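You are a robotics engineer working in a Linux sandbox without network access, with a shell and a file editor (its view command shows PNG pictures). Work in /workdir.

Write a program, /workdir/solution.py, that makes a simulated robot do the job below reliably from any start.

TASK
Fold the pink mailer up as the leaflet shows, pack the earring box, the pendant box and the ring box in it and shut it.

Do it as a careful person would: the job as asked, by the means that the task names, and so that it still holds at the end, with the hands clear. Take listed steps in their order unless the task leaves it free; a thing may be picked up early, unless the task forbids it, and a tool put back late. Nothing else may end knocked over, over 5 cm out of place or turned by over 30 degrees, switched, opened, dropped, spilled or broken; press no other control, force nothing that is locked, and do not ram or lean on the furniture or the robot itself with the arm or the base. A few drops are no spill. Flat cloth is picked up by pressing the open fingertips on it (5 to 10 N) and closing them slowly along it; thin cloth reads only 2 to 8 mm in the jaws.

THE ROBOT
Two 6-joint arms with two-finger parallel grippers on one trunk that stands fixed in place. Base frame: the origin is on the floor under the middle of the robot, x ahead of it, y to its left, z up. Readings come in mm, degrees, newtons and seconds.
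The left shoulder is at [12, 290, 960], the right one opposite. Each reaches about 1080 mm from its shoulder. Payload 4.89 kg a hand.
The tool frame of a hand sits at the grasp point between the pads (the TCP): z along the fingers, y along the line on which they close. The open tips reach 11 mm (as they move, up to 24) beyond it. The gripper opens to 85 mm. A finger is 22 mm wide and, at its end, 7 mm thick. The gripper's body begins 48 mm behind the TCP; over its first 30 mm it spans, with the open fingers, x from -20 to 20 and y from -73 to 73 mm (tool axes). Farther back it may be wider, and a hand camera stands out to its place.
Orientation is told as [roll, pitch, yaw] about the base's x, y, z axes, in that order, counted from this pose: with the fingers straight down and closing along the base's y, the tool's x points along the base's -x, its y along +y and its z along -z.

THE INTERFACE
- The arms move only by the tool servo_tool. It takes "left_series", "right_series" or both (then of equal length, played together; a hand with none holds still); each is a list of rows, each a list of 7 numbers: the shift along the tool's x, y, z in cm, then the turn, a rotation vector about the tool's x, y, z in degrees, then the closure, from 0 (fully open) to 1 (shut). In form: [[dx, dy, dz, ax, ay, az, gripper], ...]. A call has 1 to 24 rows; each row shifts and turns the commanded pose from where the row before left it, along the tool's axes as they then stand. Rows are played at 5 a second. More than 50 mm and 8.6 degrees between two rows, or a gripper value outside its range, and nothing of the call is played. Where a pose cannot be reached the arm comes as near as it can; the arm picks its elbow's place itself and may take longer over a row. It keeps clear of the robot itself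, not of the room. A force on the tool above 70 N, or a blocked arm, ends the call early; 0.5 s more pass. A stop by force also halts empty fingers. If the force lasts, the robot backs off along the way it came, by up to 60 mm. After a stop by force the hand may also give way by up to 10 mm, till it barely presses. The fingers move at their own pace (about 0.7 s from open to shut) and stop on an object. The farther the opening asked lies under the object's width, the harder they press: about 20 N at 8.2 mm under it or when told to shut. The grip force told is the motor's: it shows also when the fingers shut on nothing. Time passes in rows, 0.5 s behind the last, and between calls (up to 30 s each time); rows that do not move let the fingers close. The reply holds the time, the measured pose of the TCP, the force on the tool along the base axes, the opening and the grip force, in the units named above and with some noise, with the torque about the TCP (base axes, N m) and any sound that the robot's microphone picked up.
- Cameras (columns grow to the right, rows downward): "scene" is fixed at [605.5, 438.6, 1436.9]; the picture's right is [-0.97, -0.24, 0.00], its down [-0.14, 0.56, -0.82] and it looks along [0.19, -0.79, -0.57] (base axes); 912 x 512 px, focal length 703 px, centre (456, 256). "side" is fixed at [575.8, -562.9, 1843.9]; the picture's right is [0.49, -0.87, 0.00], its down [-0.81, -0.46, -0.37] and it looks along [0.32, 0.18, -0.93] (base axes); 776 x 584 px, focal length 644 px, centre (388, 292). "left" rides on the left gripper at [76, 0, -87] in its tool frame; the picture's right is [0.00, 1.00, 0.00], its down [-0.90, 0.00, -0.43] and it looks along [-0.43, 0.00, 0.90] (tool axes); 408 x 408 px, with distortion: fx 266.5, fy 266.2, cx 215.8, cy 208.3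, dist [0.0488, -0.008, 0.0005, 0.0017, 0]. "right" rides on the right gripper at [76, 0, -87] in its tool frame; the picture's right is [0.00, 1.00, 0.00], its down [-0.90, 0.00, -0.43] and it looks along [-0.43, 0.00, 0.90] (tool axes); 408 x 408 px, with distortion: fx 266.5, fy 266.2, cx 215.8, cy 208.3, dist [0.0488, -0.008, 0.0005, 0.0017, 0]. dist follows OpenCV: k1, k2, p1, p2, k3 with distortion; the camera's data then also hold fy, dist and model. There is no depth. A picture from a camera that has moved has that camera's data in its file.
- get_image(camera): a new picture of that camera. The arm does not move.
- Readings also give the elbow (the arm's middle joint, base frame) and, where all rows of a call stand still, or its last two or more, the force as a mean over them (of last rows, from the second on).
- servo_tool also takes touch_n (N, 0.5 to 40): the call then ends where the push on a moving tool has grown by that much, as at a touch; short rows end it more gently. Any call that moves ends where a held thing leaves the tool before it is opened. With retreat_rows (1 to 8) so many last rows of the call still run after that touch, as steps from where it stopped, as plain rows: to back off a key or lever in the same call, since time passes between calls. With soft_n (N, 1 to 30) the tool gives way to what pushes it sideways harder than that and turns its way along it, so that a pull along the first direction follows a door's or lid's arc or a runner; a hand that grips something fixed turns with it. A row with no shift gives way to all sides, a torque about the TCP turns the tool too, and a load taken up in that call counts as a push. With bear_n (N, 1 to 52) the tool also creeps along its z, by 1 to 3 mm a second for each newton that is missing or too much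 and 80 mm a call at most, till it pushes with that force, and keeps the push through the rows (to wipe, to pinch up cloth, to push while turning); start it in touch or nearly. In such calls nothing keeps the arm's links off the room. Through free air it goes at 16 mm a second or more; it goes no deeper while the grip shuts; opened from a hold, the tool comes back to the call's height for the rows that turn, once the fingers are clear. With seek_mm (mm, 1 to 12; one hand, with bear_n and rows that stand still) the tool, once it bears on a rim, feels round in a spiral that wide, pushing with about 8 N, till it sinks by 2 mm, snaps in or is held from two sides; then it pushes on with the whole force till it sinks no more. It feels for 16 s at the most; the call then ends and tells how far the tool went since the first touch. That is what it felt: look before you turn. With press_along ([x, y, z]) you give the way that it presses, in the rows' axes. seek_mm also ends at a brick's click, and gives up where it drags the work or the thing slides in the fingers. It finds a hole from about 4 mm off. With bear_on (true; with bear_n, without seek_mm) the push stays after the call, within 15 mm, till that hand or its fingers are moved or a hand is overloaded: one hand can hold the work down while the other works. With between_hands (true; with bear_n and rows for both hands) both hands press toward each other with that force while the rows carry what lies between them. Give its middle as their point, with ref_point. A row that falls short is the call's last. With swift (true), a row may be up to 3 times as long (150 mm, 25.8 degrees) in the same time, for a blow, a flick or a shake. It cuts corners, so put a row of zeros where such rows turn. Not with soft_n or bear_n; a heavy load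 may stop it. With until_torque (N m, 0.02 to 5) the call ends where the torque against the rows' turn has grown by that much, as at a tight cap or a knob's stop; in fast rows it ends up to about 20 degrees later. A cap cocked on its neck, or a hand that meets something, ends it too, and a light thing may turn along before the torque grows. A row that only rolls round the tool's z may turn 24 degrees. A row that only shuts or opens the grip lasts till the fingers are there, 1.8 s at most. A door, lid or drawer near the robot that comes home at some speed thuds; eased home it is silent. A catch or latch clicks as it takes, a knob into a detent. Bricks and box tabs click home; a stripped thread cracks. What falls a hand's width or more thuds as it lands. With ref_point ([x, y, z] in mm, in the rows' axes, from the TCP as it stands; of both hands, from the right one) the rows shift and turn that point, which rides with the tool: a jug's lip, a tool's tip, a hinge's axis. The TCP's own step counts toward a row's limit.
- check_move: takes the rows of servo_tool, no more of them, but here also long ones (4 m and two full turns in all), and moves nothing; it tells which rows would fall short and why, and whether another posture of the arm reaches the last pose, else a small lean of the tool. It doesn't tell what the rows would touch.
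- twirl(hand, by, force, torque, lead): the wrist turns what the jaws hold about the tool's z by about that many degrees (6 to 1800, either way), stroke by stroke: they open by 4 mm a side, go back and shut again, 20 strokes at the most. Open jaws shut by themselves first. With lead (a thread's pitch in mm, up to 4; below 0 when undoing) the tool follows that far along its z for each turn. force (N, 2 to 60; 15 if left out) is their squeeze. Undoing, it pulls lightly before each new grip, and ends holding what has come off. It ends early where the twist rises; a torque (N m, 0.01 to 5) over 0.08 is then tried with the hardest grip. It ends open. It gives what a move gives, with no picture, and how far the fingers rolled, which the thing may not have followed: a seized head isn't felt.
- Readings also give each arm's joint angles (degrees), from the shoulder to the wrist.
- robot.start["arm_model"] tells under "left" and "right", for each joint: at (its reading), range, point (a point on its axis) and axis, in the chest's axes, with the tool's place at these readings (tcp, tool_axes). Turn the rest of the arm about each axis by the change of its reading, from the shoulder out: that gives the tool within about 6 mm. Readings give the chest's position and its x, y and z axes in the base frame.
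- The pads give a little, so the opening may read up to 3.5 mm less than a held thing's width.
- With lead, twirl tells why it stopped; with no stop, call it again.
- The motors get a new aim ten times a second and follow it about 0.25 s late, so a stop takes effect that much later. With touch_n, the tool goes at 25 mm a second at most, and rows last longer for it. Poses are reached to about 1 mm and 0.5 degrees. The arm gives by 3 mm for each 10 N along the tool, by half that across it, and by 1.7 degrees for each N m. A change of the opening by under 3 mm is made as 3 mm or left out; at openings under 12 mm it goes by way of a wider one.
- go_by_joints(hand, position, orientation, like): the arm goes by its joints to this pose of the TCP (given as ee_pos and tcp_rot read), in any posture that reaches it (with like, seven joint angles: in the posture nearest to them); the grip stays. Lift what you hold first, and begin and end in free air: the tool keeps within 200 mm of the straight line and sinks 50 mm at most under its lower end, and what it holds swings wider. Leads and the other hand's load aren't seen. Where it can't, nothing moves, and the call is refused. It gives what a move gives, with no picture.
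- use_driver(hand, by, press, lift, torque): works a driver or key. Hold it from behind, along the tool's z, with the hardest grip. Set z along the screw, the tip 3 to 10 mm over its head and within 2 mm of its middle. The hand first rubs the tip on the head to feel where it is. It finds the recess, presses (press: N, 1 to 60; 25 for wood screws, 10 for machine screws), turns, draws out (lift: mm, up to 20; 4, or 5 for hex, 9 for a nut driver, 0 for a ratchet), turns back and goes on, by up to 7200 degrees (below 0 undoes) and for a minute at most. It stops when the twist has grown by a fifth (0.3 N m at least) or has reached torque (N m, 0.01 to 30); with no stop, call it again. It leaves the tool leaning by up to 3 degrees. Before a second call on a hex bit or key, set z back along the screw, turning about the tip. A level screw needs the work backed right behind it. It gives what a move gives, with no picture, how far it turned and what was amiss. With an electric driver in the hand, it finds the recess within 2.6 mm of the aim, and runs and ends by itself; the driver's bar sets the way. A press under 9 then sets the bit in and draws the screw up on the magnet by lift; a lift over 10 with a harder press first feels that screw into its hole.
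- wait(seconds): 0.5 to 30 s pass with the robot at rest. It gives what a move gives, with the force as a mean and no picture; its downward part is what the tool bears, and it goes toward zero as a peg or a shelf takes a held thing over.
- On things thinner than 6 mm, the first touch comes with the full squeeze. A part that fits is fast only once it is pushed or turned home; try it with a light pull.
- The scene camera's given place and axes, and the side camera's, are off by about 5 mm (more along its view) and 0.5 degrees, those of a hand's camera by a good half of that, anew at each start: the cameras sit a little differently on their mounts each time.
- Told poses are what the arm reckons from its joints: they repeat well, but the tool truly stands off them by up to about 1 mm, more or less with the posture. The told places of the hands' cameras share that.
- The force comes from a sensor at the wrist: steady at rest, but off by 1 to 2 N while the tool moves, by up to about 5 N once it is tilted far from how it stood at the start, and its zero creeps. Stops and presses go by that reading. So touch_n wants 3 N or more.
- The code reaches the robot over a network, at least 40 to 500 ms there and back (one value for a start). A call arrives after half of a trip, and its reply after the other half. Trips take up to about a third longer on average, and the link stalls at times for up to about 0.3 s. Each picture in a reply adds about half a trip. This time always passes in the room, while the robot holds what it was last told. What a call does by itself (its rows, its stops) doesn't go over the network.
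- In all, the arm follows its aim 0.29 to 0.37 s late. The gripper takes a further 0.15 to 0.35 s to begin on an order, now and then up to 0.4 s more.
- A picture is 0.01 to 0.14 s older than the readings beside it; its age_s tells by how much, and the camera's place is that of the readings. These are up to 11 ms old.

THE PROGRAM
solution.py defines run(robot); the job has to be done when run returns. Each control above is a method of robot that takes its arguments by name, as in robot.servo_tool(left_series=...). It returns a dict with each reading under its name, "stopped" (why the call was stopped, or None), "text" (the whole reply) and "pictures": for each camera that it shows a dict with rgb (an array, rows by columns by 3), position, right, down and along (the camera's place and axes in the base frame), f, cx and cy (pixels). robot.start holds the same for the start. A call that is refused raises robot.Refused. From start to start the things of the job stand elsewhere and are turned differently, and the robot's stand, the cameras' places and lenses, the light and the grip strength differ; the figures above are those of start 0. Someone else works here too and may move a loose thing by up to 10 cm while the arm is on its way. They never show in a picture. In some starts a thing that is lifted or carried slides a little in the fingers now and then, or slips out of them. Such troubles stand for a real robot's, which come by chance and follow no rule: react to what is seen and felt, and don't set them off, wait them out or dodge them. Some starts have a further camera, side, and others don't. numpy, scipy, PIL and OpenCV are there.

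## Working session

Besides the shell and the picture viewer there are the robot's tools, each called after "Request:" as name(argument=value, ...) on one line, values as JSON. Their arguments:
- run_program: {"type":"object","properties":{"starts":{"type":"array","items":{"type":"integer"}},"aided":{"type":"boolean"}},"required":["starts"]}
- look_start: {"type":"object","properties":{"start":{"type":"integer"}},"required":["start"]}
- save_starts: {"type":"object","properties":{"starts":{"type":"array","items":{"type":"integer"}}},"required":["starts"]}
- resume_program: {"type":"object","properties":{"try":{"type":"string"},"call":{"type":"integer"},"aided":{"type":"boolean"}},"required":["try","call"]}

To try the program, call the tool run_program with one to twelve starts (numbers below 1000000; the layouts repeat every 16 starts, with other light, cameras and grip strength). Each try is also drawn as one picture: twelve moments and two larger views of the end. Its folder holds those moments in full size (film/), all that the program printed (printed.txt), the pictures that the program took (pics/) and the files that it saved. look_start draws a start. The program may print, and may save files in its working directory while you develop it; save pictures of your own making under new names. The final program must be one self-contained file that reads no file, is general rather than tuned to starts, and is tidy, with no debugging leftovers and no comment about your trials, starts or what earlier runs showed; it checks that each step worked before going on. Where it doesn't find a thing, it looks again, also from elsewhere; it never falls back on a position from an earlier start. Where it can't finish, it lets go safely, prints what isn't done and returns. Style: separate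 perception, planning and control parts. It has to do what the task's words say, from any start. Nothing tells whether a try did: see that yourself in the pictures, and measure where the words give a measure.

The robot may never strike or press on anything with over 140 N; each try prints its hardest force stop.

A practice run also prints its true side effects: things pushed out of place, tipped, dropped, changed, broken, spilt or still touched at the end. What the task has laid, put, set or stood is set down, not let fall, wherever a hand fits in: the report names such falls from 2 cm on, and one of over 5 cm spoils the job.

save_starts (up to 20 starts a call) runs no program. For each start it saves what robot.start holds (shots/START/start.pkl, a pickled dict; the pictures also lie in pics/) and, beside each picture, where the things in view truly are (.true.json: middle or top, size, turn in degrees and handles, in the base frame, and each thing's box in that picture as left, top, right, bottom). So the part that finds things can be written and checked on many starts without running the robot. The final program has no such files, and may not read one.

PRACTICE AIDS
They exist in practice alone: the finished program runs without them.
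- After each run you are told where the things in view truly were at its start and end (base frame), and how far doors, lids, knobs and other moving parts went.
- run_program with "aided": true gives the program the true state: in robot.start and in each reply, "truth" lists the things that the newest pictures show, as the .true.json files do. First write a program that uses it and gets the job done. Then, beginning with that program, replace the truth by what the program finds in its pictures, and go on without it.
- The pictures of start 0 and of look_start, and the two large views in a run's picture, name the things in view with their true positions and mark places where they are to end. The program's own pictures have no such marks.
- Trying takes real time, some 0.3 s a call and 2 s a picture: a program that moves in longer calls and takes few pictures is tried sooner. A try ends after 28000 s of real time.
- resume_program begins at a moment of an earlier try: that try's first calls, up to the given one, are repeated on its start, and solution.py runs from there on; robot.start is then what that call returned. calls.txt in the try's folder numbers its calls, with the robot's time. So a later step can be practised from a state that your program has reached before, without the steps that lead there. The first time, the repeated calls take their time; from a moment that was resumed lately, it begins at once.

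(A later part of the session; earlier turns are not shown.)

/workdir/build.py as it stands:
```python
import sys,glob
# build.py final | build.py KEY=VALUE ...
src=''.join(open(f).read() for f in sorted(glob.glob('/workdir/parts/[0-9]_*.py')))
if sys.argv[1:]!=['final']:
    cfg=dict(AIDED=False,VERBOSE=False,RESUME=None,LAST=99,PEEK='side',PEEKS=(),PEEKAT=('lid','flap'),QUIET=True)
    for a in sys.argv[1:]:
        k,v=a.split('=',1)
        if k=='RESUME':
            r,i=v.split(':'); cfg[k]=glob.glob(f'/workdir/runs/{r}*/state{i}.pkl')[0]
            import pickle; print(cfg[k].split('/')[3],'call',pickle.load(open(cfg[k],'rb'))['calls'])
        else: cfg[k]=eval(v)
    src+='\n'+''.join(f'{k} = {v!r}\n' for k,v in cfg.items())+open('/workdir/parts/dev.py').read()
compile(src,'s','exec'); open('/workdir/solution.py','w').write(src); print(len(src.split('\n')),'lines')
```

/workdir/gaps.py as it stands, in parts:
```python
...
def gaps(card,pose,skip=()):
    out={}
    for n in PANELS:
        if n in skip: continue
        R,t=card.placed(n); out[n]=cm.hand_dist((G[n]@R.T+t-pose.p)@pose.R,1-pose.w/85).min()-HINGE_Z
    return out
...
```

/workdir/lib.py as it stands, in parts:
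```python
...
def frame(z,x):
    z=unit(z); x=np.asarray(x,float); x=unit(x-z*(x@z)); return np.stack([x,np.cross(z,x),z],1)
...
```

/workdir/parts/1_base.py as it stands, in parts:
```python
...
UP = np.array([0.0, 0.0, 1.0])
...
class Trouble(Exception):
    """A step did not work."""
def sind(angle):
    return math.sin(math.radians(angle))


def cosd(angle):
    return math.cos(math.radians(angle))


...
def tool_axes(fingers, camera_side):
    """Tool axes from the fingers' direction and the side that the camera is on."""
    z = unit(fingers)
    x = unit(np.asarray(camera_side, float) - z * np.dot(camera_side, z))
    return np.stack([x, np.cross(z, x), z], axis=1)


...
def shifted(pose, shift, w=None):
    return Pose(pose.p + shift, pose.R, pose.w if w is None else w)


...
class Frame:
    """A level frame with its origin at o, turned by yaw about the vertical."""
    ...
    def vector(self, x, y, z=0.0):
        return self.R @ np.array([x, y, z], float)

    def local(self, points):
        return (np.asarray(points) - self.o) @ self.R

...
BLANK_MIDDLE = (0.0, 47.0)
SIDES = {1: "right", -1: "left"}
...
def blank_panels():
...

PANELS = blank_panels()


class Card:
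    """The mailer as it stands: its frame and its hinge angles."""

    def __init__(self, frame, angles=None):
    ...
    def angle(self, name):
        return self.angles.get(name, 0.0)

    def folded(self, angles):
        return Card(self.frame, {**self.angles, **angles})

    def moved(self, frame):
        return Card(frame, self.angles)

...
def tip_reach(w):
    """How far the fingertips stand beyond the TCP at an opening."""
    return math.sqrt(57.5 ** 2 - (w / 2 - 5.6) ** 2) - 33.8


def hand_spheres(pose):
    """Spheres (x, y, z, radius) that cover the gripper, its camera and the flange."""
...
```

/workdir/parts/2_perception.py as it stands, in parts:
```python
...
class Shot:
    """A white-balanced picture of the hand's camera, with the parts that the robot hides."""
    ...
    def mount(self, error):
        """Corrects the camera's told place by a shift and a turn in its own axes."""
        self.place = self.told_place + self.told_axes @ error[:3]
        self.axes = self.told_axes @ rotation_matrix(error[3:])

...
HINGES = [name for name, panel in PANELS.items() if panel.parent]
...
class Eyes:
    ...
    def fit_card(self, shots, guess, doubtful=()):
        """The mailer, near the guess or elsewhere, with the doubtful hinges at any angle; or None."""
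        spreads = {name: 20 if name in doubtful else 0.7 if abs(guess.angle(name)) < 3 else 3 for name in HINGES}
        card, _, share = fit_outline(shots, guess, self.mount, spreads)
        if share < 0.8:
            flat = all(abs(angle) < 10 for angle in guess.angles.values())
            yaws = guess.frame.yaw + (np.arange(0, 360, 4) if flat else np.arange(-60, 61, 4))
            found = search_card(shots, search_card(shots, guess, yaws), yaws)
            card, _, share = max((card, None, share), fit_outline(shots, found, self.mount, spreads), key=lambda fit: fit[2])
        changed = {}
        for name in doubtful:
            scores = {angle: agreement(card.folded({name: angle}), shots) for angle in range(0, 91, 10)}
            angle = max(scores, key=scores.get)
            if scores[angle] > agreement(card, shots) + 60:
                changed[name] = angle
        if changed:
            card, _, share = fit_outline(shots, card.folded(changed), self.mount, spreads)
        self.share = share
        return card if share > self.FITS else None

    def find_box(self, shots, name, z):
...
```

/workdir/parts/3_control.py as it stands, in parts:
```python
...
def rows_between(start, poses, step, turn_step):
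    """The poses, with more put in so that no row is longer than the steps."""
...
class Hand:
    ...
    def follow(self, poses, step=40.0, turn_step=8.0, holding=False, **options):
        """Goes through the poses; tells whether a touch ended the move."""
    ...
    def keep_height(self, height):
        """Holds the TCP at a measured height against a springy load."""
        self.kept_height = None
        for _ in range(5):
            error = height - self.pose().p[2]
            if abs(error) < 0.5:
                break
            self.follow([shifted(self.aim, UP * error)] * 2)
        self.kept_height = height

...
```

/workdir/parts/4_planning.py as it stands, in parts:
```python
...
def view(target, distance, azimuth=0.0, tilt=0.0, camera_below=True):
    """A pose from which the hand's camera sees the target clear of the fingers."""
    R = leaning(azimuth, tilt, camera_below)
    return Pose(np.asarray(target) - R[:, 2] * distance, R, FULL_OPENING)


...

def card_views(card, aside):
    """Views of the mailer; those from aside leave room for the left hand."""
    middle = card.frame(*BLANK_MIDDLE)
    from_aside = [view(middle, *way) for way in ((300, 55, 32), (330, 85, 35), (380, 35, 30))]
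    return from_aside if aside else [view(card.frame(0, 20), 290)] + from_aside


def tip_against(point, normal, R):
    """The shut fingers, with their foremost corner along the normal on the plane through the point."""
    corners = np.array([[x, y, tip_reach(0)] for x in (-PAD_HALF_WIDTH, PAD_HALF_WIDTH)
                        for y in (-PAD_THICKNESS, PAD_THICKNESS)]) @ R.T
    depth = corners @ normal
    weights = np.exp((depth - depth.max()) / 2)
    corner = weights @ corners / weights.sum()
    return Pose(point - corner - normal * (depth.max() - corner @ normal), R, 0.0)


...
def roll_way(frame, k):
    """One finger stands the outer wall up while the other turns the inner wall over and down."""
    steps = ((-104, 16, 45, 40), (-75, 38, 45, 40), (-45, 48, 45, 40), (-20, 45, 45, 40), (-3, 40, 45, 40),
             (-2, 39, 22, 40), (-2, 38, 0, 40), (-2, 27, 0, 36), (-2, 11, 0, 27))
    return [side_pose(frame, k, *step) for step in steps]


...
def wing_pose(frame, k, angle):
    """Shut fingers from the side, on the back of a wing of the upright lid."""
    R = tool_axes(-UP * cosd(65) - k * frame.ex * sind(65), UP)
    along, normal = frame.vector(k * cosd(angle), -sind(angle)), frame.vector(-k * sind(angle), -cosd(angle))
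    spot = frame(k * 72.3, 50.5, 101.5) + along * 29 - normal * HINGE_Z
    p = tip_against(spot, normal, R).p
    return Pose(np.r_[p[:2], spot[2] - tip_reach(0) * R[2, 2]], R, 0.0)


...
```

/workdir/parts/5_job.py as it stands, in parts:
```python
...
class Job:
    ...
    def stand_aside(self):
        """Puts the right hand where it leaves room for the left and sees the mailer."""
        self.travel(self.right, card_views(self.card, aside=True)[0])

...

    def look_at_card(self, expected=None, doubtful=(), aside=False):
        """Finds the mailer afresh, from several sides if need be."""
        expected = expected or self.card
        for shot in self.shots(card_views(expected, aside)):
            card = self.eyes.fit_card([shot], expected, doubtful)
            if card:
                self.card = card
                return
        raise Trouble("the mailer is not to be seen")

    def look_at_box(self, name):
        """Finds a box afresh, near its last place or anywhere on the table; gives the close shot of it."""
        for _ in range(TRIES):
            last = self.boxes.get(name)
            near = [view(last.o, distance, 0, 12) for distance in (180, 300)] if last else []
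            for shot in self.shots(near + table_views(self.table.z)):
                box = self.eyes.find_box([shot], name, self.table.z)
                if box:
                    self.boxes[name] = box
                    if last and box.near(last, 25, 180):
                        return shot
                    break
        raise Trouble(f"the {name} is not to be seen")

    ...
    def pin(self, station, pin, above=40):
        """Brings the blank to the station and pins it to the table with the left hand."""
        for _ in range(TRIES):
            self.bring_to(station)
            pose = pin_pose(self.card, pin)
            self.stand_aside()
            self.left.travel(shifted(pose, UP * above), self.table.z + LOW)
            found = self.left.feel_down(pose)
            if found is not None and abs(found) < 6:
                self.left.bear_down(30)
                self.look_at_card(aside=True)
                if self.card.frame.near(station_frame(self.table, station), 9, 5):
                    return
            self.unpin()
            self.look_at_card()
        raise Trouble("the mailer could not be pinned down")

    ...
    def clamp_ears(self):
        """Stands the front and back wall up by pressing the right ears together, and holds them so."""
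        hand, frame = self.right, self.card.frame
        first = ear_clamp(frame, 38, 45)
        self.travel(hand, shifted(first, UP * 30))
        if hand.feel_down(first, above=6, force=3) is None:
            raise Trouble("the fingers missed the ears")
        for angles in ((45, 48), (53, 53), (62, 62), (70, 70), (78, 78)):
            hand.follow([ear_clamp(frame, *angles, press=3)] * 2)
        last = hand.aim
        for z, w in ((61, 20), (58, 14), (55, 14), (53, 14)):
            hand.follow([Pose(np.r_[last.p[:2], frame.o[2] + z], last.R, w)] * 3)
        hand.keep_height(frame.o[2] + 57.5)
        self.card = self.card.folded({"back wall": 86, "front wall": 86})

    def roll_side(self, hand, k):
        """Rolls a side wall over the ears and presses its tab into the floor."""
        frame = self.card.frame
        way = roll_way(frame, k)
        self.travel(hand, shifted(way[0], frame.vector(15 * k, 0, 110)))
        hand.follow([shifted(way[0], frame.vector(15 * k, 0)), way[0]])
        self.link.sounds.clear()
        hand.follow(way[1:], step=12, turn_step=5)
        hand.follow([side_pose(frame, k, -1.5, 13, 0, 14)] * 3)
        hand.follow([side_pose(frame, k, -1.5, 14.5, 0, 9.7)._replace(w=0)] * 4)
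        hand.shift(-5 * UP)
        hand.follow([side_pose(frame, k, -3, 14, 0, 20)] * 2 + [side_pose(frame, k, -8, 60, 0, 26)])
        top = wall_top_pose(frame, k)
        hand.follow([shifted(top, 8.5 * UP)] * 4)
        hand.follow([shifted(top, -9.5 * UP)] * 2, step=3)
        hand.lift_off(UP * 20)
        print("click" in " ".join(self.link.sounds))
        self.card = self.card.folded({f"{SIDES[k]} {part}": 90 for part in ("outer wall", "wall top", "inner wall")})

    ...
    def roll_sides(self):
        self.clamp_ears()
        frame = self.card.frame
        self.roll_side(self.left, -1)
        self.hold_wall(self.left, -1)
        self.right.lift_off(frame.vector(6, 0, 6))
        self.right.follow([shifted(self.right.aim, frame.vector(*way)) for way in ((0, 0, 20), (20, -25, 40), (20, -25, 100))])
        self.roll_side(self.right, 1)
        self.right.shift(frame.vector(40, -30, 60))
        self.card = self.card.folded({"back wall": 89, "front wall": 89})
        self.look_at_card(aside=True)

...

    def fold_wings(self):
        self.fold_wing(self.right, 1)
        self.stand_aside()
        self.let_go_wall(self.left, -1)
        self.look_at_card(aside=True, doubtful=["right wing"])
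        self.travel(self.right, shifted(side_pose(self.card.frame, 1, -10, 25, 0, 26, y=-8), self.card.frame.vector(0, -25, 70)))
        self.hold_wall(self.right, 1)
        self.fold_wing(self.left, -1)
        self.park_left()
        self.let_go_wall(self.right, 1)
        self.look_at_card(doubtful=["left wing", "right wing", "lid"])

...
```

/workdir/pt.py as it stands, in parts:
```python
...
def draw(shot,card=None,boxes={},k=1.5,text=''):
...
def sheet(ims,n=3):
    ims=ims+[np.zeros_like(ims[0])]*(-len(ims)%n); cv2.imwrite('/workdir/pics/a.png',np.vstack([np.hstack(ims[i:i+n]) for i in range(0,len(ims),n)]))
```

View /workdir/pics/a.png

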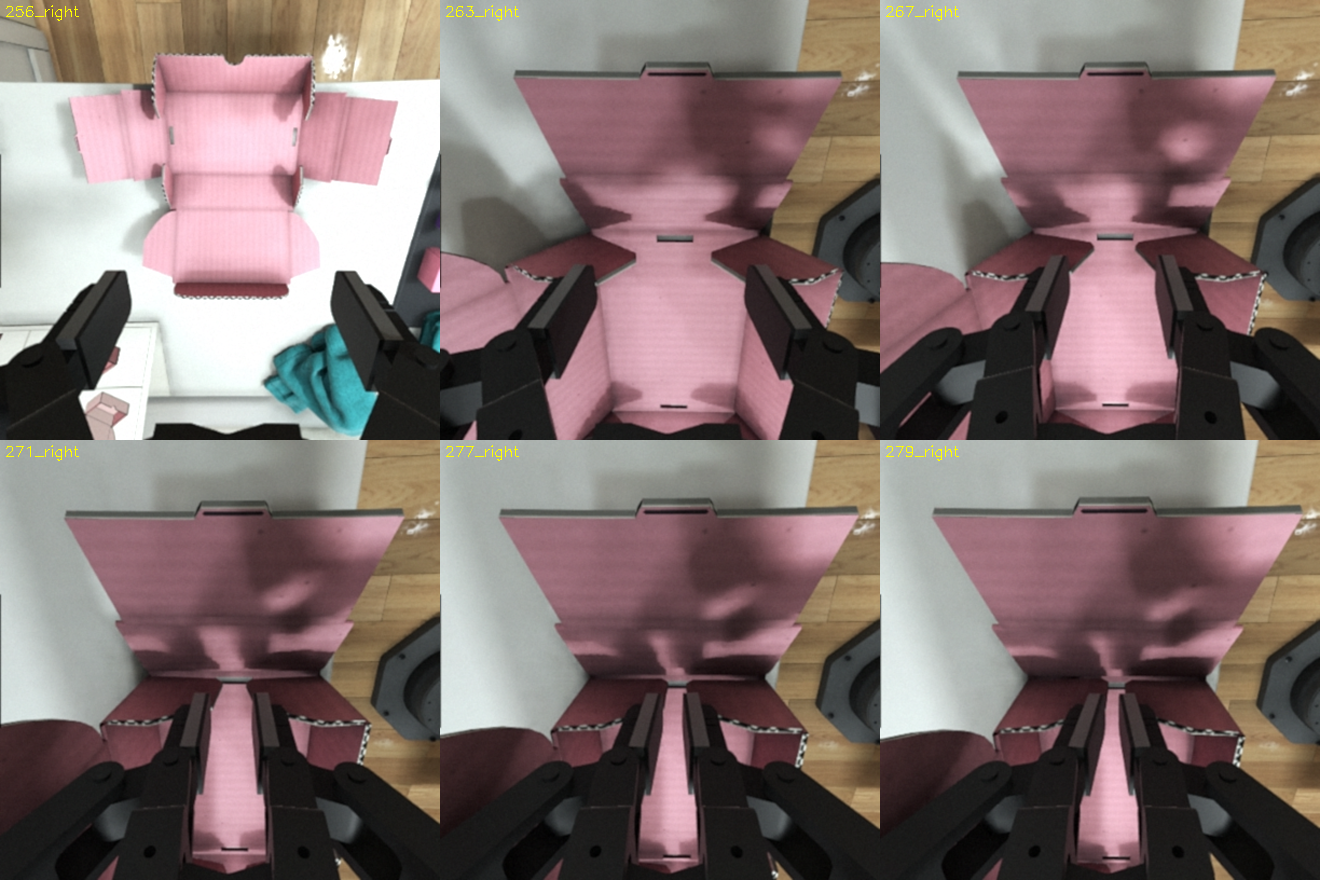

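```bash
cd /workdir && python3 - <<'EOF'
p='parts/5_job.py'; s=open(p).read()
s=s.replace("for z, w in ((61, 20), (58, 14), (55, 14), (53, 14)):","for z, w in ((61, 26), (57.5, 22), (54.5, 22)):")
open(p,'w').write(s)
p='parts/3_control.py'; s=open(p).read()
s=s.replace('''            self.follow([shifted(self.aim, UP * error)] * 2)''','''            self.follow([shifted(self.aim, UP * error)] * 4)''')
open(p,'w').write(s)
EOF
python3 build.py RESUME=049_start0:6 LAST=7 VERBOSE=True "PEEK='right'" "PEEKS=[('Hand','keep_height'),('Job','roll_side')]" "PEEKAT=('back wall','front wall','right back ear','right front ear')"
```

```text
049_start0 call 209
1705 lines
```

Request:
resume_program(try="049_start0", call=209, aided=true)

```text
start 0: the program ran to its end; ended at 573 s after 52 calls; force stops 0; side effects: mailer left roll is still touched; mailer left inner is still touched; picture: runs/052_start0/film.png
truly, at the start (base frame, mm): pink mailer middle [824.0, -364.0, 741.0], turned -86.0 degrees; earring box middle [960.0, -184.0, 750.0], turned 140.0 degrees; pink mailer inside top [828.0, -364.0, 743.0], turned -86.0 degrees; pendant box middle [887.0, -96.0, 749.0], turned 177.0 degrees; ring box middle [795.0, -104.0, 752.0], turned 12.0 degrees; polish jar middle [755.0, 15.0, 760.0], turned -90.0 degrees; cleaner bottle middle [755.0, -42.0, 773.0], turned -90.0 degrees; pink mailer front wall middle [751.0, -370.0, 741.0], turned to 0.0 degrees (shut 90.0, open 0.0); pink mailer right front ear middle [760.0, -470.0, 741.0], turned to -0.0 degrees (shut 90.0, open 0.0); pink mailer left front ear middle [744.0, -269.0, 741.0], turned to -0.0 degrees (shut 90.0, open 0.0); wax stick middle [813.0, 15.0, 763.0], turned -90.0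 degrees; ear back tin middle [817.0, -42.0, 760.0], turned -90.0 degrees; dusting brush middle [865.0, 15.0, 772.0], turned -90.0 degrees; pink mailer right outer wall middle [832.0, -472.0, 741.0], turned to -0.0 degrees (shut 90.0, open 0.0); pink mailer left outer wall middle [815.0, -257.0, 741.0], turned to -0.0 degrees (shut 90.0, open 0.0); pink mailer right wall top middle [834.0, -499.0, 741.0], turned to -0.0 degrees (shut 90.0, open 0.0)
truly, at the end (base frame, mm): pink mailer middle [685.0, -386.0, 741.0], turned -91.0 degrees; earring box middle [702.0, -744.0, 750.0], turned 180.0 degrees; pink mailer inside top [689.0, -386.0, 743.0], turned -91.0 degrees; pendant box middle [701.0, -659.0, 749.0], turned 90.0 degrees; ring box middle [787.0, -743.0, 752.0], turned 1.0 degrees; pink mailer left inner wall middle [688.0, -257.0, 788.0], turned to 6.9 degrees (shut 90.0, open 0.0); pink mailer left wall top middle [687.0, -257.0, 761.0], turned to 63.7 degrees (shut 90.0, open 0.0); pink mailer left outer wall middle [687.0, -280.0, 750.0], turned to 19.5 degrees (shut 90.0, open 0.0); pink mailer left front ear middle [640.0, -305.0, 772.0], turned to 88.4 degrees (shut 90.0, open 0.0); pink mailer left back ear middle [738.0, -307.0, 772.0], turned to 88.5 degrees (shut 90.0, open 0.0); pink mailer left lid wing middle [806.0, -300.0, 807.0], turned to 0.1 degrees (shut 90.0, open 0.0); pink mailer front wall middle [621.0, -385.0, 760.0], turned to 51.4 degrees (shut 90.0, open 0.0); pink mailer back wall middle [751.0, -387.0, 758.0], turned to 42.9 degrees (shut 90.0, open 0.0); pink mailer lid middle [804.0, -389.0, 806.0], turned to -0.4 degrees (shut 90.0, open 0.0); pink mailer tuck flap middle [833.0, -389.0, 858.0], turned to 64.0 degrees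 (shut 90.0, open 0.0); pink mailer right front ear middle [636.0, -466.0, 772.0], turned to 87.3 degrees (shut 90.0, open 0.0)
truly, parts that move: pink mailer front wall turns from 90 (shut) to 0 (open) degrees: 0 at the start, 0 to 89.9 on the way, 51.4 at the end; pink mailer right front ear turns from 90 (shut) to 0 (open) degrees: -0 at the start, -0 to 119.7 on the way, 87.3 at the end; pink mailer left front ear turns from 90 (shut) to 0 (open) degrees: -0 at the start, -0 to 88.7 on the way, 88.4 at the end; pink mailer right outer wall turns from 90 (shut) to 0 (open) degrees: -0 at the start, -0 to 39.1 on the way, 15.3 at the end; pink mailer left outer wall turns from 90 (shut) to 0 (open) degrees: -0 at the start, -0 to 35.2 on the way, 19.5 at the end; pink mailer right wall top turns from 90 (shut) to 0 (open) degrees: -0 at the start, -0 to 3.1 on the way, 3.1 at the end; pink mailer tuck flap turns from 90 (shut) to 0 (open) degrees: 67.9 at the start, 64 to 67.9 on the way, 64 at the end; pink mailer lid turns from 90 (shut) to 0 (open) degrees: 0 at the start, -7.6 to 0 on the way, -0.4 at the end
o 24.9  
  222 r [ 704.3 -417.   796.6] F [ 1.1  0.3 12.6] o 25.2  
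223 peek [ 704. -335.] -91.0 t0 bw=86 fw=89 rbe=88 rfe=89 F [ 1.1  0.3 12.6] 25.2
  224 l [ 702.  -135.5  894.4] F [0.4 1.6 1.1] o 40.0  
  225 l [ 702.5 -148.   785.6] F [-0.6  6.4  3.5] o 40.3  
  226 l [ 701.8 -188.4  810.8] F [-1.1  2.5  1.5] o 40.0 stopped in row 6 (right hand): the held thing left the tool; the comma 
  227 r [ 703.3 -417.1  796.7] F [ 1.1  0.3 -0.7] o 21.3  
228 peek [ 705. -377.] -91.0 t0 bw=45 fw=52 rbe=88 rfe=88 F [ 1.1  0.3 -0.7] 21.3
  229 l [ 699.9 -266.   773.5] F [0.  2.3 2.8] o 27.7  
  230 l [ 699.7 -259.8  775.4] F [0.8 1.7 1.7] o 14.3  
  231 l [ 700.1 -257.2  776.7] F [-0.4  1.3  1.5] o 5.3  
  232 l [ 699.9 -257.5  771.8] F [-0.8  2.1  1.7] o 3.1  
  233 l [ 700.2 -259.2  820.7] F [-0.5  1.7 -0.9] o 26.3  
  234 l [ 706.  -260.2  824.9] F [-0.8  2.   1.2] o 2.8  
  235 l [ 707.  -259.9  808.1] F [-0.1  2.9  2.2] o 3.1  
  236 l [ 707.  -260.3  826.9] F [ 0.   1.3 -0.2] o 3.1  
False
237 peek [ 699. -390.] -91.0 t0 bw=44 fw=52 rbe=88 rfe=87 F [ 0.5  0.6 -0.4] 21.3
  238 l [ 687.1 -256.4  786.7] F [-0.3  1.3 -0.2] o 26.0  
  239 l [ 687.  -256.5  787.2] F [-0.5  1.2  1.2] o 3.6  
3.6
  240 l [ 686.7 -256.6  785.3] F [0.1 2.  1.4] o 3.6  
  241 r [ 702.9 -422.6  802.5] F [ 0.6  0.5 -0.2] o 21.3  
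  242 r [ 677.7 -442.6  902.7] F [ 0.3 -0.3 -0.5] o 21.3  
  243 r [ 697.2 -538.6  895.1] F [2.  1.3 1. ] o 40.3  
  244 r [ 697.1 -523.7  784.5] F [1.6 1.1 0.6] o 40.3  
  245 r [ 698.2 -406.4  780.2] F [1.8 0.6 0.4] o 27.2  
  246 r [ 698.8 -409.2  773. ] F [1.2 0.3 1. ] o 27.2  
  247 r [ 698.  -414.8  774.6] F [1.2 1.2 0.1] o 14.3  
  248 r [ 698.6 -417.5  776.7] F [0.9 0.9 0.3] o 0.0  
  249 r [ 698.6 -417.2  771.5] F [ 1.  -0.2  0.1] o 0.0  
  250 r [ 697.8 -415.2  821.7] F [ 0.6  0.2 -1.1] o 26.3  
  251 r [ 704.9 -414.9  825.2] F [ 1.4 -0.5 -0.1] o 0.0  
  252 r [ 704.6 -414.6  807.1] F [0.5 0.7 0.8] o 0.0  
  253 r [ 704.8 -415.   827.4] F [ 0.9  0.  -0.3] o 0.0  
False
254 peek [ 685. -386.] -91.0 t0 bw=43 fw=51 rbe=88 rfe=87 F [ 0.9  0.  -0.3] 0.0
  255 r [ 674.7 -453.6  886.4] F [ 1.  -0.2  0.8] o 0.0  
  256 r [ 659.5 -467.8  993.3] F [1.8 0.8 0.5] o 85.1  
257 card 0.17 [ 685. -386.] -91.0 t0 
  258 r [ 734.4 -526.2 1009.2] F [1.6 1.3 0. ] o 85.1  
259 card 0.12 [ 685. -386.] -91.0 t0 
  260 r [ 595.7 -446.  1067.5] F [2.  0.8 0.2] o 85.1  
261 card 0.22 [ 685. -386.] -91.0 t0 
261 TROUBLE the mailer is not to be seen ['roll_sides', 'look_at_card']
```

```bash
cd /workdir && cat > t.py <<'EOF'
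from gaps import *
fr=Frame(701,-335,740,-90)
for ang in(28,35,44):
  card=Card(fr,{'left outer wall':ang,'back wall':87,'front wall':87,'flap':70,**{f'{a} {b} ear':88 for a in('left','right') for b in('back','front')}})
  way=roll_way(fr,-1)
  for out in(15,30,45):
    a=shifted(way[0],fr.vector(-out,0,110)); b=shifted(way[0],fr.vector(-out,0))
    g=lambda W:'%.1f %s'%min(min((v,k) for k,v in gaps(card,w).items()) for w in W)
    print(ang,out,g(rows_between(a,[b],5,5)),'|',g([way[0]]))
w=way[0]
for s in(-1,1): print(fr.local(w.p+w.R@[0,s*20,tip_reach(40)]))
print(hand_spheres(w)[:,2].__sub__(hand_spheres(w)[:,3]).min()-740)
EOF
python3 t.py
```

```text
28 15 -4.7 left inner wall | 1.0 left inner wall
28 30 4.5 left inner wall | 1.0 left inner wall
28 45 19.1 left inner wall | 1.0 left inner wall
35 15 -2.4 left inner wall | -4.8 left inner wall
35 30 10.7 left inner wall | -4.8 left inner wall
35 45 25.6 left inner wall | -4.8 left inner wall
44 15 6.0 left inner wall | -1.5 left inner wall
44 30 21.0 left inner wall | -1.5 left inner wall
44 45 35.9 left inner wall | -1.5 left inner wall
[-158.72    5.     45.73]
[-187.      5.     17.45]
10.593144732366227
```

```bash
cd /workdir && sed -i 's/frame.vector(15 \* k, 0, 110)/frame.vector(40 * k, 0, 110)/; s/frame.vector(15 \* k, 0))/frame.vector(40 * k, 0))/' parts/5_job.py && python3 build.py RESUME=049_start0:6 LAST=7 VERBOSE=True "PEEK='right'" "PEEKS=[('Hand','keep_height'),('Job','roll_side')]" "PEEKAT=('back wall','front wall','right back ear','right front ear')"
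```

```text
049_start0 call 209
1705 lines
```

Request:
resume_program(try="049_start0", call=209, aided=true)

```text
start 0: the program ran to its end; ended at 636 s after 76 calls; force stops 0; side effects: none; picture: runs/053_start0/film.png
truly, at the start (base frame, mm): pink mailer middle [824.0, -364.0, 741.0], turned -86.0 degrees; earring box middle [960.0, -184.0, 750.0], turned 140.0 degrees; pink mailer inside top [828.0, -364.0, 743.0], turned -86.0 degrees; pendant box middle [887.0, -96.0, 749.0], turned 177.0 degrees; ring box middle [795.0, -104.0, 752.0], turned 12.0 degrees; polish jar middle [755.0, 15.0, 760.0], turned -90.0 degrees; cleaner bottle middle [755.0, -42.0, 773.0], turned -90.0 degrees; pink mailer front wall middle [751.0, -370.0, 741.0], turned to 0.0 degrees (shut 90.0, open 0.0); pink mailer right front ear middle [760.0, -470.0, 741.0], turned to -0.0 degrees (shut 90.0, open 0.0); pink mailer left front ear middle [744.0, -269.0, 741.0], turned to -0.0 degrees (shut 90.0, open 0.0); wax stick middle [813.0, 15.0, 763.0], turned -90.0 degrees; ear back tin middle [817.0, -42.0, 760.0], turned -90.0 degrees; dusting brush middle [865.0, 15.0, 772.0], turned -90.0 degrees; pink mailer right outer wall middle [832.0, -472.0, 741.0], turned to -0.0 degrees (shut 90.0, open 0.0); pink mailer left outer wall middle [815.0, -257.0, 741.0], turned to -0.0 degrees (shut 90.0, open 0.0); pink mailer right wall top middle [834.0, -499.0, 741.0], turned to -0.0 degrees (shut 90.0, open 0.0)
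truly, at the end (base frame, mm): pink mailer middle [706.0, -337.0, 741.0], turned -90.0 degrees; earring box middle [702.0, -744.0, 750.0], turned 180.0 degrees; pink mailer inside top [710.0, -337.0, 743.0], turned -90.0 degrees; pendant box middle [701.0, -659.0, 749.0], turned 90.0 degrees; ring box middle [787.0, -743.0, 752.0], turned 1.0 degrees; pink mailer tuck flap middle [740.0, -337.0, 893.0], turned to 66.9 degrees (shut 90.0, open 0.0); pink mailer lid middle [757.0, -337.0, 837.0], turned to -1.4 degrees (shut 90.0, open 0.0); pink mailer right lid wing middle [739.0, -410.0, 838.0], turned to 85.8 degrees (shut 90.0, open 0.0); pink mailer left lid wing middle [741.0, -264.0, 838.0], turned to 86.5 degrees (shut 90.0, open 0.0); pink mailer right wall top middle [705.0, -417.0, 789.0], turned to 92.8 degrees (shut 90.0, open 0.0); pink mailer left wall top middle [706.0, -256.0, 789.0], turned to 92.2 degrees (shut 90.0, open 0.0); pink mailer back wall middle [755.0, -337.0, 766.0], turned to 89.3 degrees (shut 90.0, open 0.0); pink mailer front wall middle [656.0, -336.0, 765.0], turned to 89.7 degrees (shut 90.0, open 0.0); pink mailer right inner wall middle [705.0, -413.0, 766.0], turned to 86.4 degrees (shut 90.0, open 0.0); pink mailer left inner wall middle [706.0, -260.0, 766.0], turned to 87.0 degrees (shut 90.0, open 0.0); pink mailer right back ear middle [733.0, -417.0, 764.0], turned to 89.4 degrees (shut 90.0, open 0.0)
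truly, parts that move: pink mailer front wall turns from 90 (shut) to 0 (open) degrees: 0 at the start, 0 to 90 on the way, 89.7 at the end; pink mailer right front ear turns from 90 (shut) to 0 (open) degrees: -0 at the start, -0 to 92.7 on the way, 89.4 at the end; pink mailer left front ear turns from 90 (shut) to 0 (open) degrees: -0 at the start, -0 to 90.5 on the way, 89.4 at the end; pink mailer right outer wall turns from 90 (shut) to 0 (open) degrees: -0 at the start, -0 to 90.5 on the way, 89.4 at the end; pink mailer left outer wall turns from 90 (shut) to 0 (open) degrees: -0 at the start, -0 to 90.5 on the way, 89.4 at the end; pink mailer right wall top turns from 90 (shut) to 0 (open) degrees: -0 at the start, -0 to 99 on the way, 92.8 at the end; pink mailer tuck flap turns from 90 (shut) to 0 (open) degrees: 67.9 at the start, 66.9 to 67.9 on the way, 66.9 at the end; pink mailer lid turns from 90 (shut) to 0 (open) degrees: 0 at the start, -7.5 to 0 on the way, -1.4 at the end
 -3.4  6.3] o 29.7  
  245 r [ 698.3 -407.9  775.3] F [ 0.8 -1.6  3.8] o 28.3  
  246 r [ 698.  -414.   775.6] F [ 1.2 -0.7 -0.1] o 17.9  
  247 r [ 697.5 -416.8  776.6] F [ 1.3 -3.  -1. ] o 9.2  
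  248 r [ 697.4 -417.   775.4] F [ 0.8 -2.8  5.8] o 9.2  
  249 r [ 697.7 -413.9  821.6] F [ 0.8 -0.3 -0.7] o 26.3  
  250 r [ 705.2 -414.   825.4] F [1.2 0.1 0. ] o 0.0  
  251 r [ 705.3 -412.4  814.3] F [ 0.8  3.5 14.4] o 0.0  click
  252 r [ 704.5 -413.8  827.4] F [ 1.3  0.1 -1. ] o 0.0  
True
253 peek [ 705. -337.] -91.0 t0 bw=89 fw=89 rbe=89 rfe=89 F [ 1.3  0.1 -1. ] 0.0
  254 r [ 674.1 -453.   887.7] F [ 1.6  0.4 -0.7] o 0.0  
  255 r [ 660.1 -467.4  993.7] F [1.5 0.6 1. ] o 85.1  
256 card 0.83 [ 705. -337.] -91.0 t0 err [0.9 0.3] 0.4 riw=85(90)
== 7 folding the wings call 256 
  257 r [ 772.7 -511.3  890.1] F [1.8 1.3 0.7] o 0.0  
  258 r [ 772.7 -511.3  890.1] F [2.3 1.9 1.5] o 0.0  
  259 r [ 772.9 -461.   850.5] F [1.6 1.7 1. ] o 0.0  
  260 r [ 748.1 -402.1  850.3] F [-0.1 -0.9  0.5] o 0.0  
  261 r [ 734.7 -448.2  850.5] F [1.8 1.9 0.7] o 0.0  
  262 r [ 733.8 -508.   880.8] F [1.7 2.5 1.3] o 0.0  
  263 r [ 661.4 -468.3  994.2] F [2.  1.6 0.4] o 85.1  
  264 r [ 661.4 -468.3  994.3] F [1.8 2.  0.7] o 85.1  
  265 l [ 687.6 -256.5  786.6] F [-0.1  1.5  0.1] o 25.5  
  266 l [ 667.6 -256.4  846.9] F [-0.7  2.3  0.2] o 25.5  
  267 l [ 648.2 -185.7  886.6] F [-1.1  1.4 -0.6] o 25.5  
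  268 r [ 661.5 -468.4  993. ] F [1.4 1.4 0.7] o 85.1  
269 card 0.82 [ 705. -337.] -91.0 t0 err [0.5 0.7] 0.4 rwt=94(90) rw=86(115)
  270 r [ 661.7 -416.4  857.6] F [ 0.7 -0.2  0.6] o 25.5  
  271 r [ 687.2 -416.8  786.5] F [0.6 0.7 0.1] o 25.5  
  272 r [ 687.  -416.9  786.5] F [0.8 0.4 0.2] o 9.5  
9.5
  273 r [ 687.1 -416.9  786.4] F [0.6 0.7 4.1] o 9.5  
  274 l [ 776.7 -165.   890.5] F [-0.5  1.3  1.8] o 0.0  
  275 l [ 776.2 -215.6  850.7] F [-0.6  1.5  2.5] o 0.0  
  276 l [ 749.6 -273.8  850.3] F [-2.6  4.   2. ] o 0.0  
  277 l [ 736.9 -228.2  850.5] F [0.4 1.9 0.9] o 0.0  
  278 l [ 737.8 -168.7  880.7] F [-0.1  1.2  2.1] o 0.0  
  279 l [528.6 204.3 995.8] F [-1.  0. -1.] o 0.0  
  280 l [ 520.4  219.9 1000.6] F [-0.3  0.9 -0.5] o 0.0  
  281 r [ 687.3 -417.3  785.9] F [ 0.7 -0.1 -0.3] o 25.5  
  282 r [ 667.2 -416.3  844.4] F [ 1.4  0.3 -0.1] o 25.5  
  283 r [ 646.5 -486.5  884.3] F [1.4 0.7 0.2] o 25.5  
  284 r [ 725.1 -338.7 1029.4] F [ 0.4 -1.   0.1] o 85.1  
285 card 0.89 [ 706. -337.] -90.0 t0 err [1.6 4.3] -0.4 bw=89(94) lw=86(88) lid=-1(-5) rw=86(86)
```

```bash
cd /workdir && cut -c1-150 runs/053*/printed.txt | head -60
```

```text
== 6 rolling the side walls over call 209 
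  210 r [ 703.9 -416.7  832.8] F [1.  0.3 1.1] o 84.8  
  211 r [ 705.9 -417.3  809.7] F [1.3 0.  0.4] o 84.8  
  212 r [ 705.9 -417.2  804.9] F [0.5 0.  1.7] o 85.1 stopped in row 1 (right hand): the force on the tool changed by as muc 
  213 r [ 704.7 -417.3  803.6] F [ 1.8 -1.3  7.8] o 84.8  
  214 r [ 703.5 -417.3  806.6] F [1.  0.  7.5] o 72.8  
  215 r [ 703.2 -417.5  808.2] F [0.4 0.2 6.7] o 58.5  
  216 r [ 704.  -417.6  808.9] F [0.8 0.1 8.6] o 42.3  
  217 r [ 702.9 -417.4  806.6] F [0.8 1.7 9.3] o 29.7  
  218 r [ 703.5 -417.5  805.1] F [0.  1.  9.2] o 26.0  
  219 r [ 703.9 -417.6  801.5] F [ 0.5  0.  10.8] o 22.4  
  220 r [ 703.8 -417.1  799.2] F [ 1.3  0.2 12.5] o 24.1  
  221 r [ 704.3 -417.6  797.5] F [ 1.5  0.8 13.5] o 24.9  
  222 r [ 704.4 -417.   796.6] F [ 1.8 -0.1 12.6] o 25.2  
223 peek [ 704. -335.] -91.0 t0 bw=86 fw=89 rbe=88 rfe=88 F [ 1.8 -0.1 12.6] 25.2
  224 l [ 702.6 -109.9  894.4] F [-0.3  2.2  1.3] o 40.0  
  225 l [ 701.  -150.1  785. ] F [-0.4  2.3  1.3] o 40.0  
  226 l [ 699.7 -267.8  783.4] F [-0.5  4.1  4.9] o 28.8  
  227 l [ 698.9 -266.4  773.7] F [-2.2  0.1  2.3] o 26.3  
  228 l [ 699.7 -259.4  775.7] F [-0.3  1.4  0.1] o 17.9  
  229 l [ 699.5 -256.5  776.6] F [-0.2  4.1 -1.9] o 9.5  
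  230 l [ 699.8 -256.5  774.7] F [-2.6  6.6  4. ] o 9.5  
  231 l [ 699.4 -259.   822.2] F [-0.7  2.2 -0.3] o 26.0  
  232 l [ 706.  -260.5  825.5] F [-0.6  1.1 -0.8] o 0.0  
  233 l [ 706.8 -261.2  816. ] F [-1.6  2.7 12.4] o 0.0  click
233 OFF left [ 706.7 -259.8  806.9] [ 0.1 -1.4  9.1] [-1.3  0.5 11.1] [ 41.6  68.9  35.6 120.2 102.7  39.2] t: 528.0
heard: click
  234 l [ 706.1 -260.4  827.6] F [0.2 1.6 0.1] o 0.0  
234 OFF left [ 707.6 -261.3  832.8] [-1.5  0.9 -5.2] [ 0.5 -0.6 -1.2] [ 41.5  68.1  35.2 118.7 102.7  39.1] t: 529.0
True
235 peek [ 704. -337.] -91.0 t0 bw=87 fw=91 rbe=91 rfe=91 F [-0.2 -0.9  8.8] 25.2
  236 l [ 687.3 -256.   786.7] F [0.  1.8 0.1] o 26.0  
  237 l [ 687.1 -256.1  786.8] F [-0.5  1.7  0.2] o 9.5  
9.5
  238 l [ 687.1 -256.1  786.6] F [-1.1  2.9  3.4] o 9.5  
  239 r [ 702.4 -422.7  796.8] F [0.1 0.4 2.4] o 23.2  
  240 r [ 678.4 -442.7  844.9] F [ 0.7 -0.7 -0.2] o 21.3 stopped in row 3 (right hand): the held thing left the tool; the comma 
  241 r [ 676.7 -442.4  895.6] F [ 1.4 -0.1 -0.4] o 21.3  
  242 r [ 696.2 -564.2  893.3] F [2.2 0.7 0.1] o 40.0  
  243 r [ 697.1 -523.   785. ] F [1.6 0.6 0.1] o 40.0  
  244 r [ 698.7 -406.4  783.5] F [ 0.6 -3.4  6.3] o 29.7  
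  245 r [ 698.3 -407.9  775.3] F [ 0.8 -1.6  3.8] o 28.3  
  246 r [ 698.  -414.   775.6] F [ 1.2 -0.7 -0.1] o 17.9  
  247 r [ 697.5 -416.8  776.6] F [ 1.3 -3.  -1. ] o 9.2  
  248 r [ 697.4 -417.   775.4] F [ 0.8 -2.8  5.8] o 9.2  
  249 r [ 697.7 -413.9  821.6] F [ 0.8 -0.3 -0.7] o 26.3  
  250 r [ 705.2 -414.   825.4] F [1.2 0.1 0. ] o 0.0  
  251 r [ 705.3 -412.4  814.3] F [ 0.8  3.5 14.4] o 0.0  click
  252 r [ 704.5 -413.8  827.4] F [ 1.3  0.1 -1. ] o 0.0  
True
253 peek [ 705. -337.] -91.0 t0 bw=89 fw=89 rbe=89 rfe=89 F [ 1.3  0.1 -1. ] 0.0
  254 r [ 674.1 -453.   887.7] F [ 1.6  0.4 -0.7] o 0.0  
  255 r [ 660.1 -467.4  993.7] F [1.5 0.6 1. ] o 85.1  
256 card 0.83 [ 705. -337.] -91.0 t0 err [0.9 0.3] 0.4 riw=85(90)
== 7 folding the wings call 256 
  257 r [ 772.7 -511.3  890.1] F [1.8 1.3 0.7] o 0.0  
  258 r [ 772.7 -511.3  890.1] F [2.3 1.9 1.5] o 0.0  
  259 r [ 772.9 -461.   850.5] F [1.6 1.7 1. ] o 0.0  
  260 r [ 748.1 -402.1  850.3] F [-0.1 -0.9  0.5] o 0.0  
  261 r [ 734.7 -448.2  850.5] F [1.8 1.9 0.7] o 0.0  
```

```bash
cd /workdir && cat > t.py <<'EOF'
from pt import *
R=pickle.load(open('runs/053_start0/rec.pkl','rb'))
ims=[]
for r in R:
    sh=Shot(r['pic'],r['spheres']); sh.mount(r['mount']); c=r['card']; card=Card(Frame(*c[0],c[1]),c[2])
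    ims.append(draw(sh,card,k=1.6)); print(r['call'],{k:round(v) for k,v in c[2].items()})
    print({k[12:]:x['now'] for k,x in r['truth'].items() if 'now' in x})
sheet(ims[::2],2)
EOF
python3 t.py
```

```text
256 {'front wall': 91, 'back wall': 88, 'lid': 1, 'flap': 69, 'right back ear': 88, 'right front ear': 109, 'right outer wall': 90, 'right wall top': 90, 'right inner wall': 90, 'right wing': 0, 'left back ear': 89, 'left front ear': 90, 'left outer wall': 91, 'left wall top': 90, 'left inner wall': 90, 'left wing': -1}
{'left wall top': 93.9, 'left front ear': 89.4, 'left inner wall': 86.7, 'left outer wall': 89.7, 'left back ear': 89.4, 'left lid wing': 0.1, 'front wall': 89.5, 'back wall': 89.3, 'lid': -1.1, 'tuck flap': 67.8, 'right inner wall': 84.8}
269 {'front wall': 92, 'back wall': 89, 'lid': 0, 'flap': 68, 'right back ear': 88, 'right front ear': 109, 'right outer wall': 90, 'right wall top': 90, 'right inner wall': 90, 'right wing': 115, 'left back ear': 89, 'left front ear': 90, 'left outer wall': 91, 'left wall top': 90, 'left inner wall': 90, 'left wing': 0}
{'left wall top': 92.2, 'left lid wing': 0.1, 'left front ear': 89.4, 'left outer wall': 89.4, 'left inner wall': 86.9, 'left back ear': 89.4, 'tuck flap': 67.4, 'right lid wing': 85.8, 'lid': -1.4, 'front wall': 89.6, 'right wall top': 94.3}
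285 {'front wall': 87, 'back wall': 94, 'lid': -5, 'flap': 66, 'right back ear': 88, 'right front ear': 109, 'right outer wall': 88, 'right wall top': 90, 'right inner wall': 90, 'right wing': 86, 'left back ear': 89, 'left front ear': 90, 'left outer wall': 89, 'left wall top': 90, 'left inner wall': 90, 'left wing': 88}
{'tuck flap': 66.9, 'lid': -1.4, 'right lid wing': 85.8, 'left lid wing': 86.5, 'right wall top': 92.8, 'left wall top': 92.2, 'back wall': 89.3, 'front wall': 89.7, 'right inner wall': 86.4, 'left inner wall': 87.0, 'right back ear': 89.4}
```

View /workdir/pics/a.png

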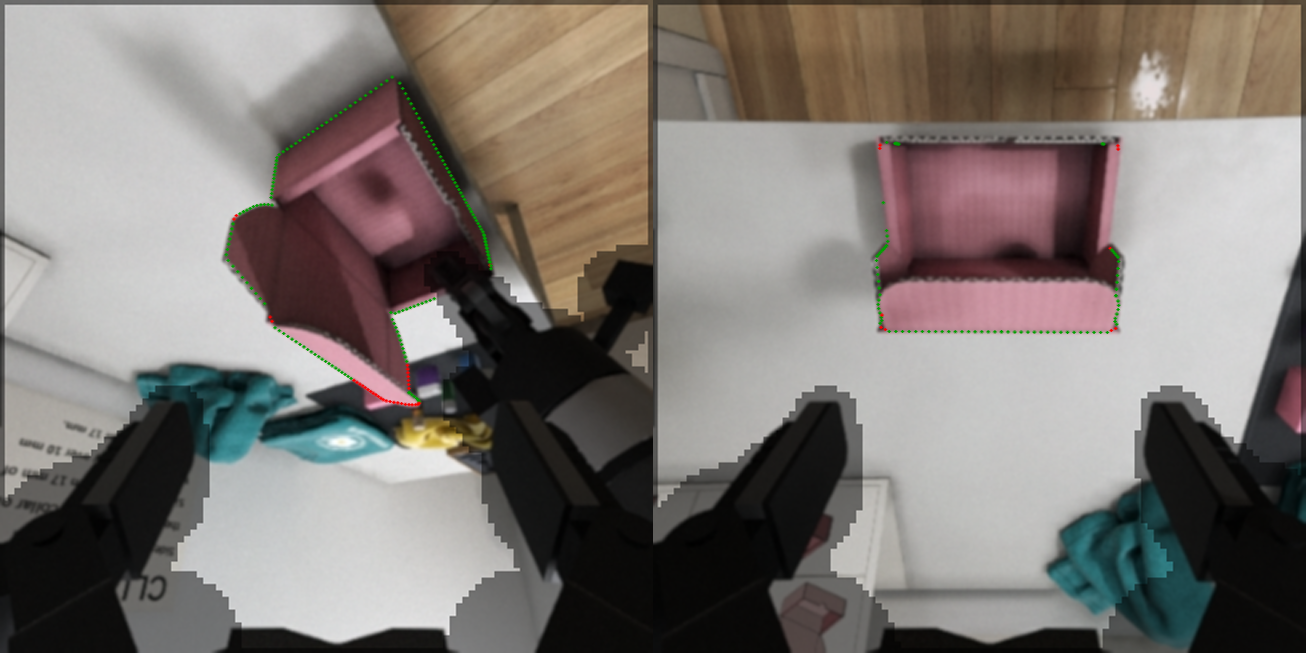

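```bash
cd /workdir && python3 - <<'EOF'
p='parts/1_base.py'; s=open(p).read()
s=s.replace('''PANELS = blank_panels()
''','''PANELS = blank_panels()
# the hinges that the rolled side walls lock, and their angles
LOCKED = {"front wall": 89.5, "back wall": 89.5,
          **{f"{side} {part}": angle for side in SIDES.values() for part, angle in
             (("front ear", 89.5), ("back ear", 89.5), ("outer wall", 89.5), ("wall top", 92.5), ("inner wall", 87.0))}}
''')
open(p,'w').write(s)
p='parts/2_perception.py'; s=open(p).read()
s=s.replace('''        spreads = {name: 20 if name in doubtful else 0.7 if abs(guess.angle(name)) < 3 else 3 for name in HINGES}
''','''        spreads = {name: 20 if name in doubtful else 0.5 if guess.angle(name) in (0, LOCKED.get(name)) else 3
                   for name in HINGES}
''')
s=s.replace('''        return card if share > self.FITS else None
''','''        if share < self.FITS:
            return None
        return guess.moved(card.frame).folded({name: card.angle(name) for name in doubtful})
''')
open(p,'w').write(s)
p='parts/4_planning.py'; s=open(p).read()
s=s.replace('''    R = tool_axes(-UP * cosd(65) - k * frame.ex * sind(65), UP)
''','''    skew = np.interp(angle, (90, 170), (0, 22))
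    R = tool_axes(frame.vector(-k * cosd(skew) * sind(65), sind(skew) * sind(65), -cosd(65)), UP)
''')
a=s.index('def card_views'); b=s.index('def tip_against')
s=s[:a]+'''def top_view(card):
    return view(card.frame(0, 20), 290)


def side_views(card):
    """Views of the mailer from its right, which leave room for the left hand."""
    return [view(card.frame(*BLANK_MIDDLE), *way) for way in ((300, 55, 32), (330, 85, 35), (380, 35, 30))]


'''+s[b:]
open(p,'w').write(s)
p='parts/5_job.py'; s=open(p).read()
s=s.replace("card_views(self.card, aside=True)[0]","side_views(self.card)[0]")
a=s.index('    def look_at_card'); b=s.index('    def look_at_box')
s=s[:a]+'''    def look_at_card(self, expected=None, doubtful=(), aside=False):
        """Finds the mailer afresh, and the angles of its doubtful hinges, from more sides if need be."""
        expected = expected or self.card
        views = ([] if aside else [top_view(expected)]) + side_views(expected)
        wanted = 2 if expected.angle("back wall") > 20 and not aside else 1
        shots = []
        for shot in self.shots(views):
            shots.append(shot)
            card = len(shots) >= wanted and self.eyes.fit_card(shots[-wanted:], expected, doubtful)
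            if card:
                self.card = card
                return
        raise Trouble("the mailer is not to be seen")

'''+s[b:]
s=s.replace('''        self.card = self.card.folded({"back wall": 89, "front wall": 89})
''','''        self.card = self.card.folded(LOCKED)
''')
s=s.replace('''        self.look_at_card(aside=True, doubtful=["right wing"])
''','''        self.look_at_card(aside=True)
''')
s=s.replace('''    def fold_wings(self):
''','''    def fold_wings(self):
        self.card = self.card.folded(LOCKED)
''')
open(p,'w').write(s)
EOF
python3 build.py RESUME=053_start0:7 LAST=8 "PEEK='right'" "PEEKS=[('Job','pack_box'),('Job','fold_wing')]" "PEEKAT=('left wing','right wing','lid')"
```

```text
053_start0 call 256
1720 lines
```

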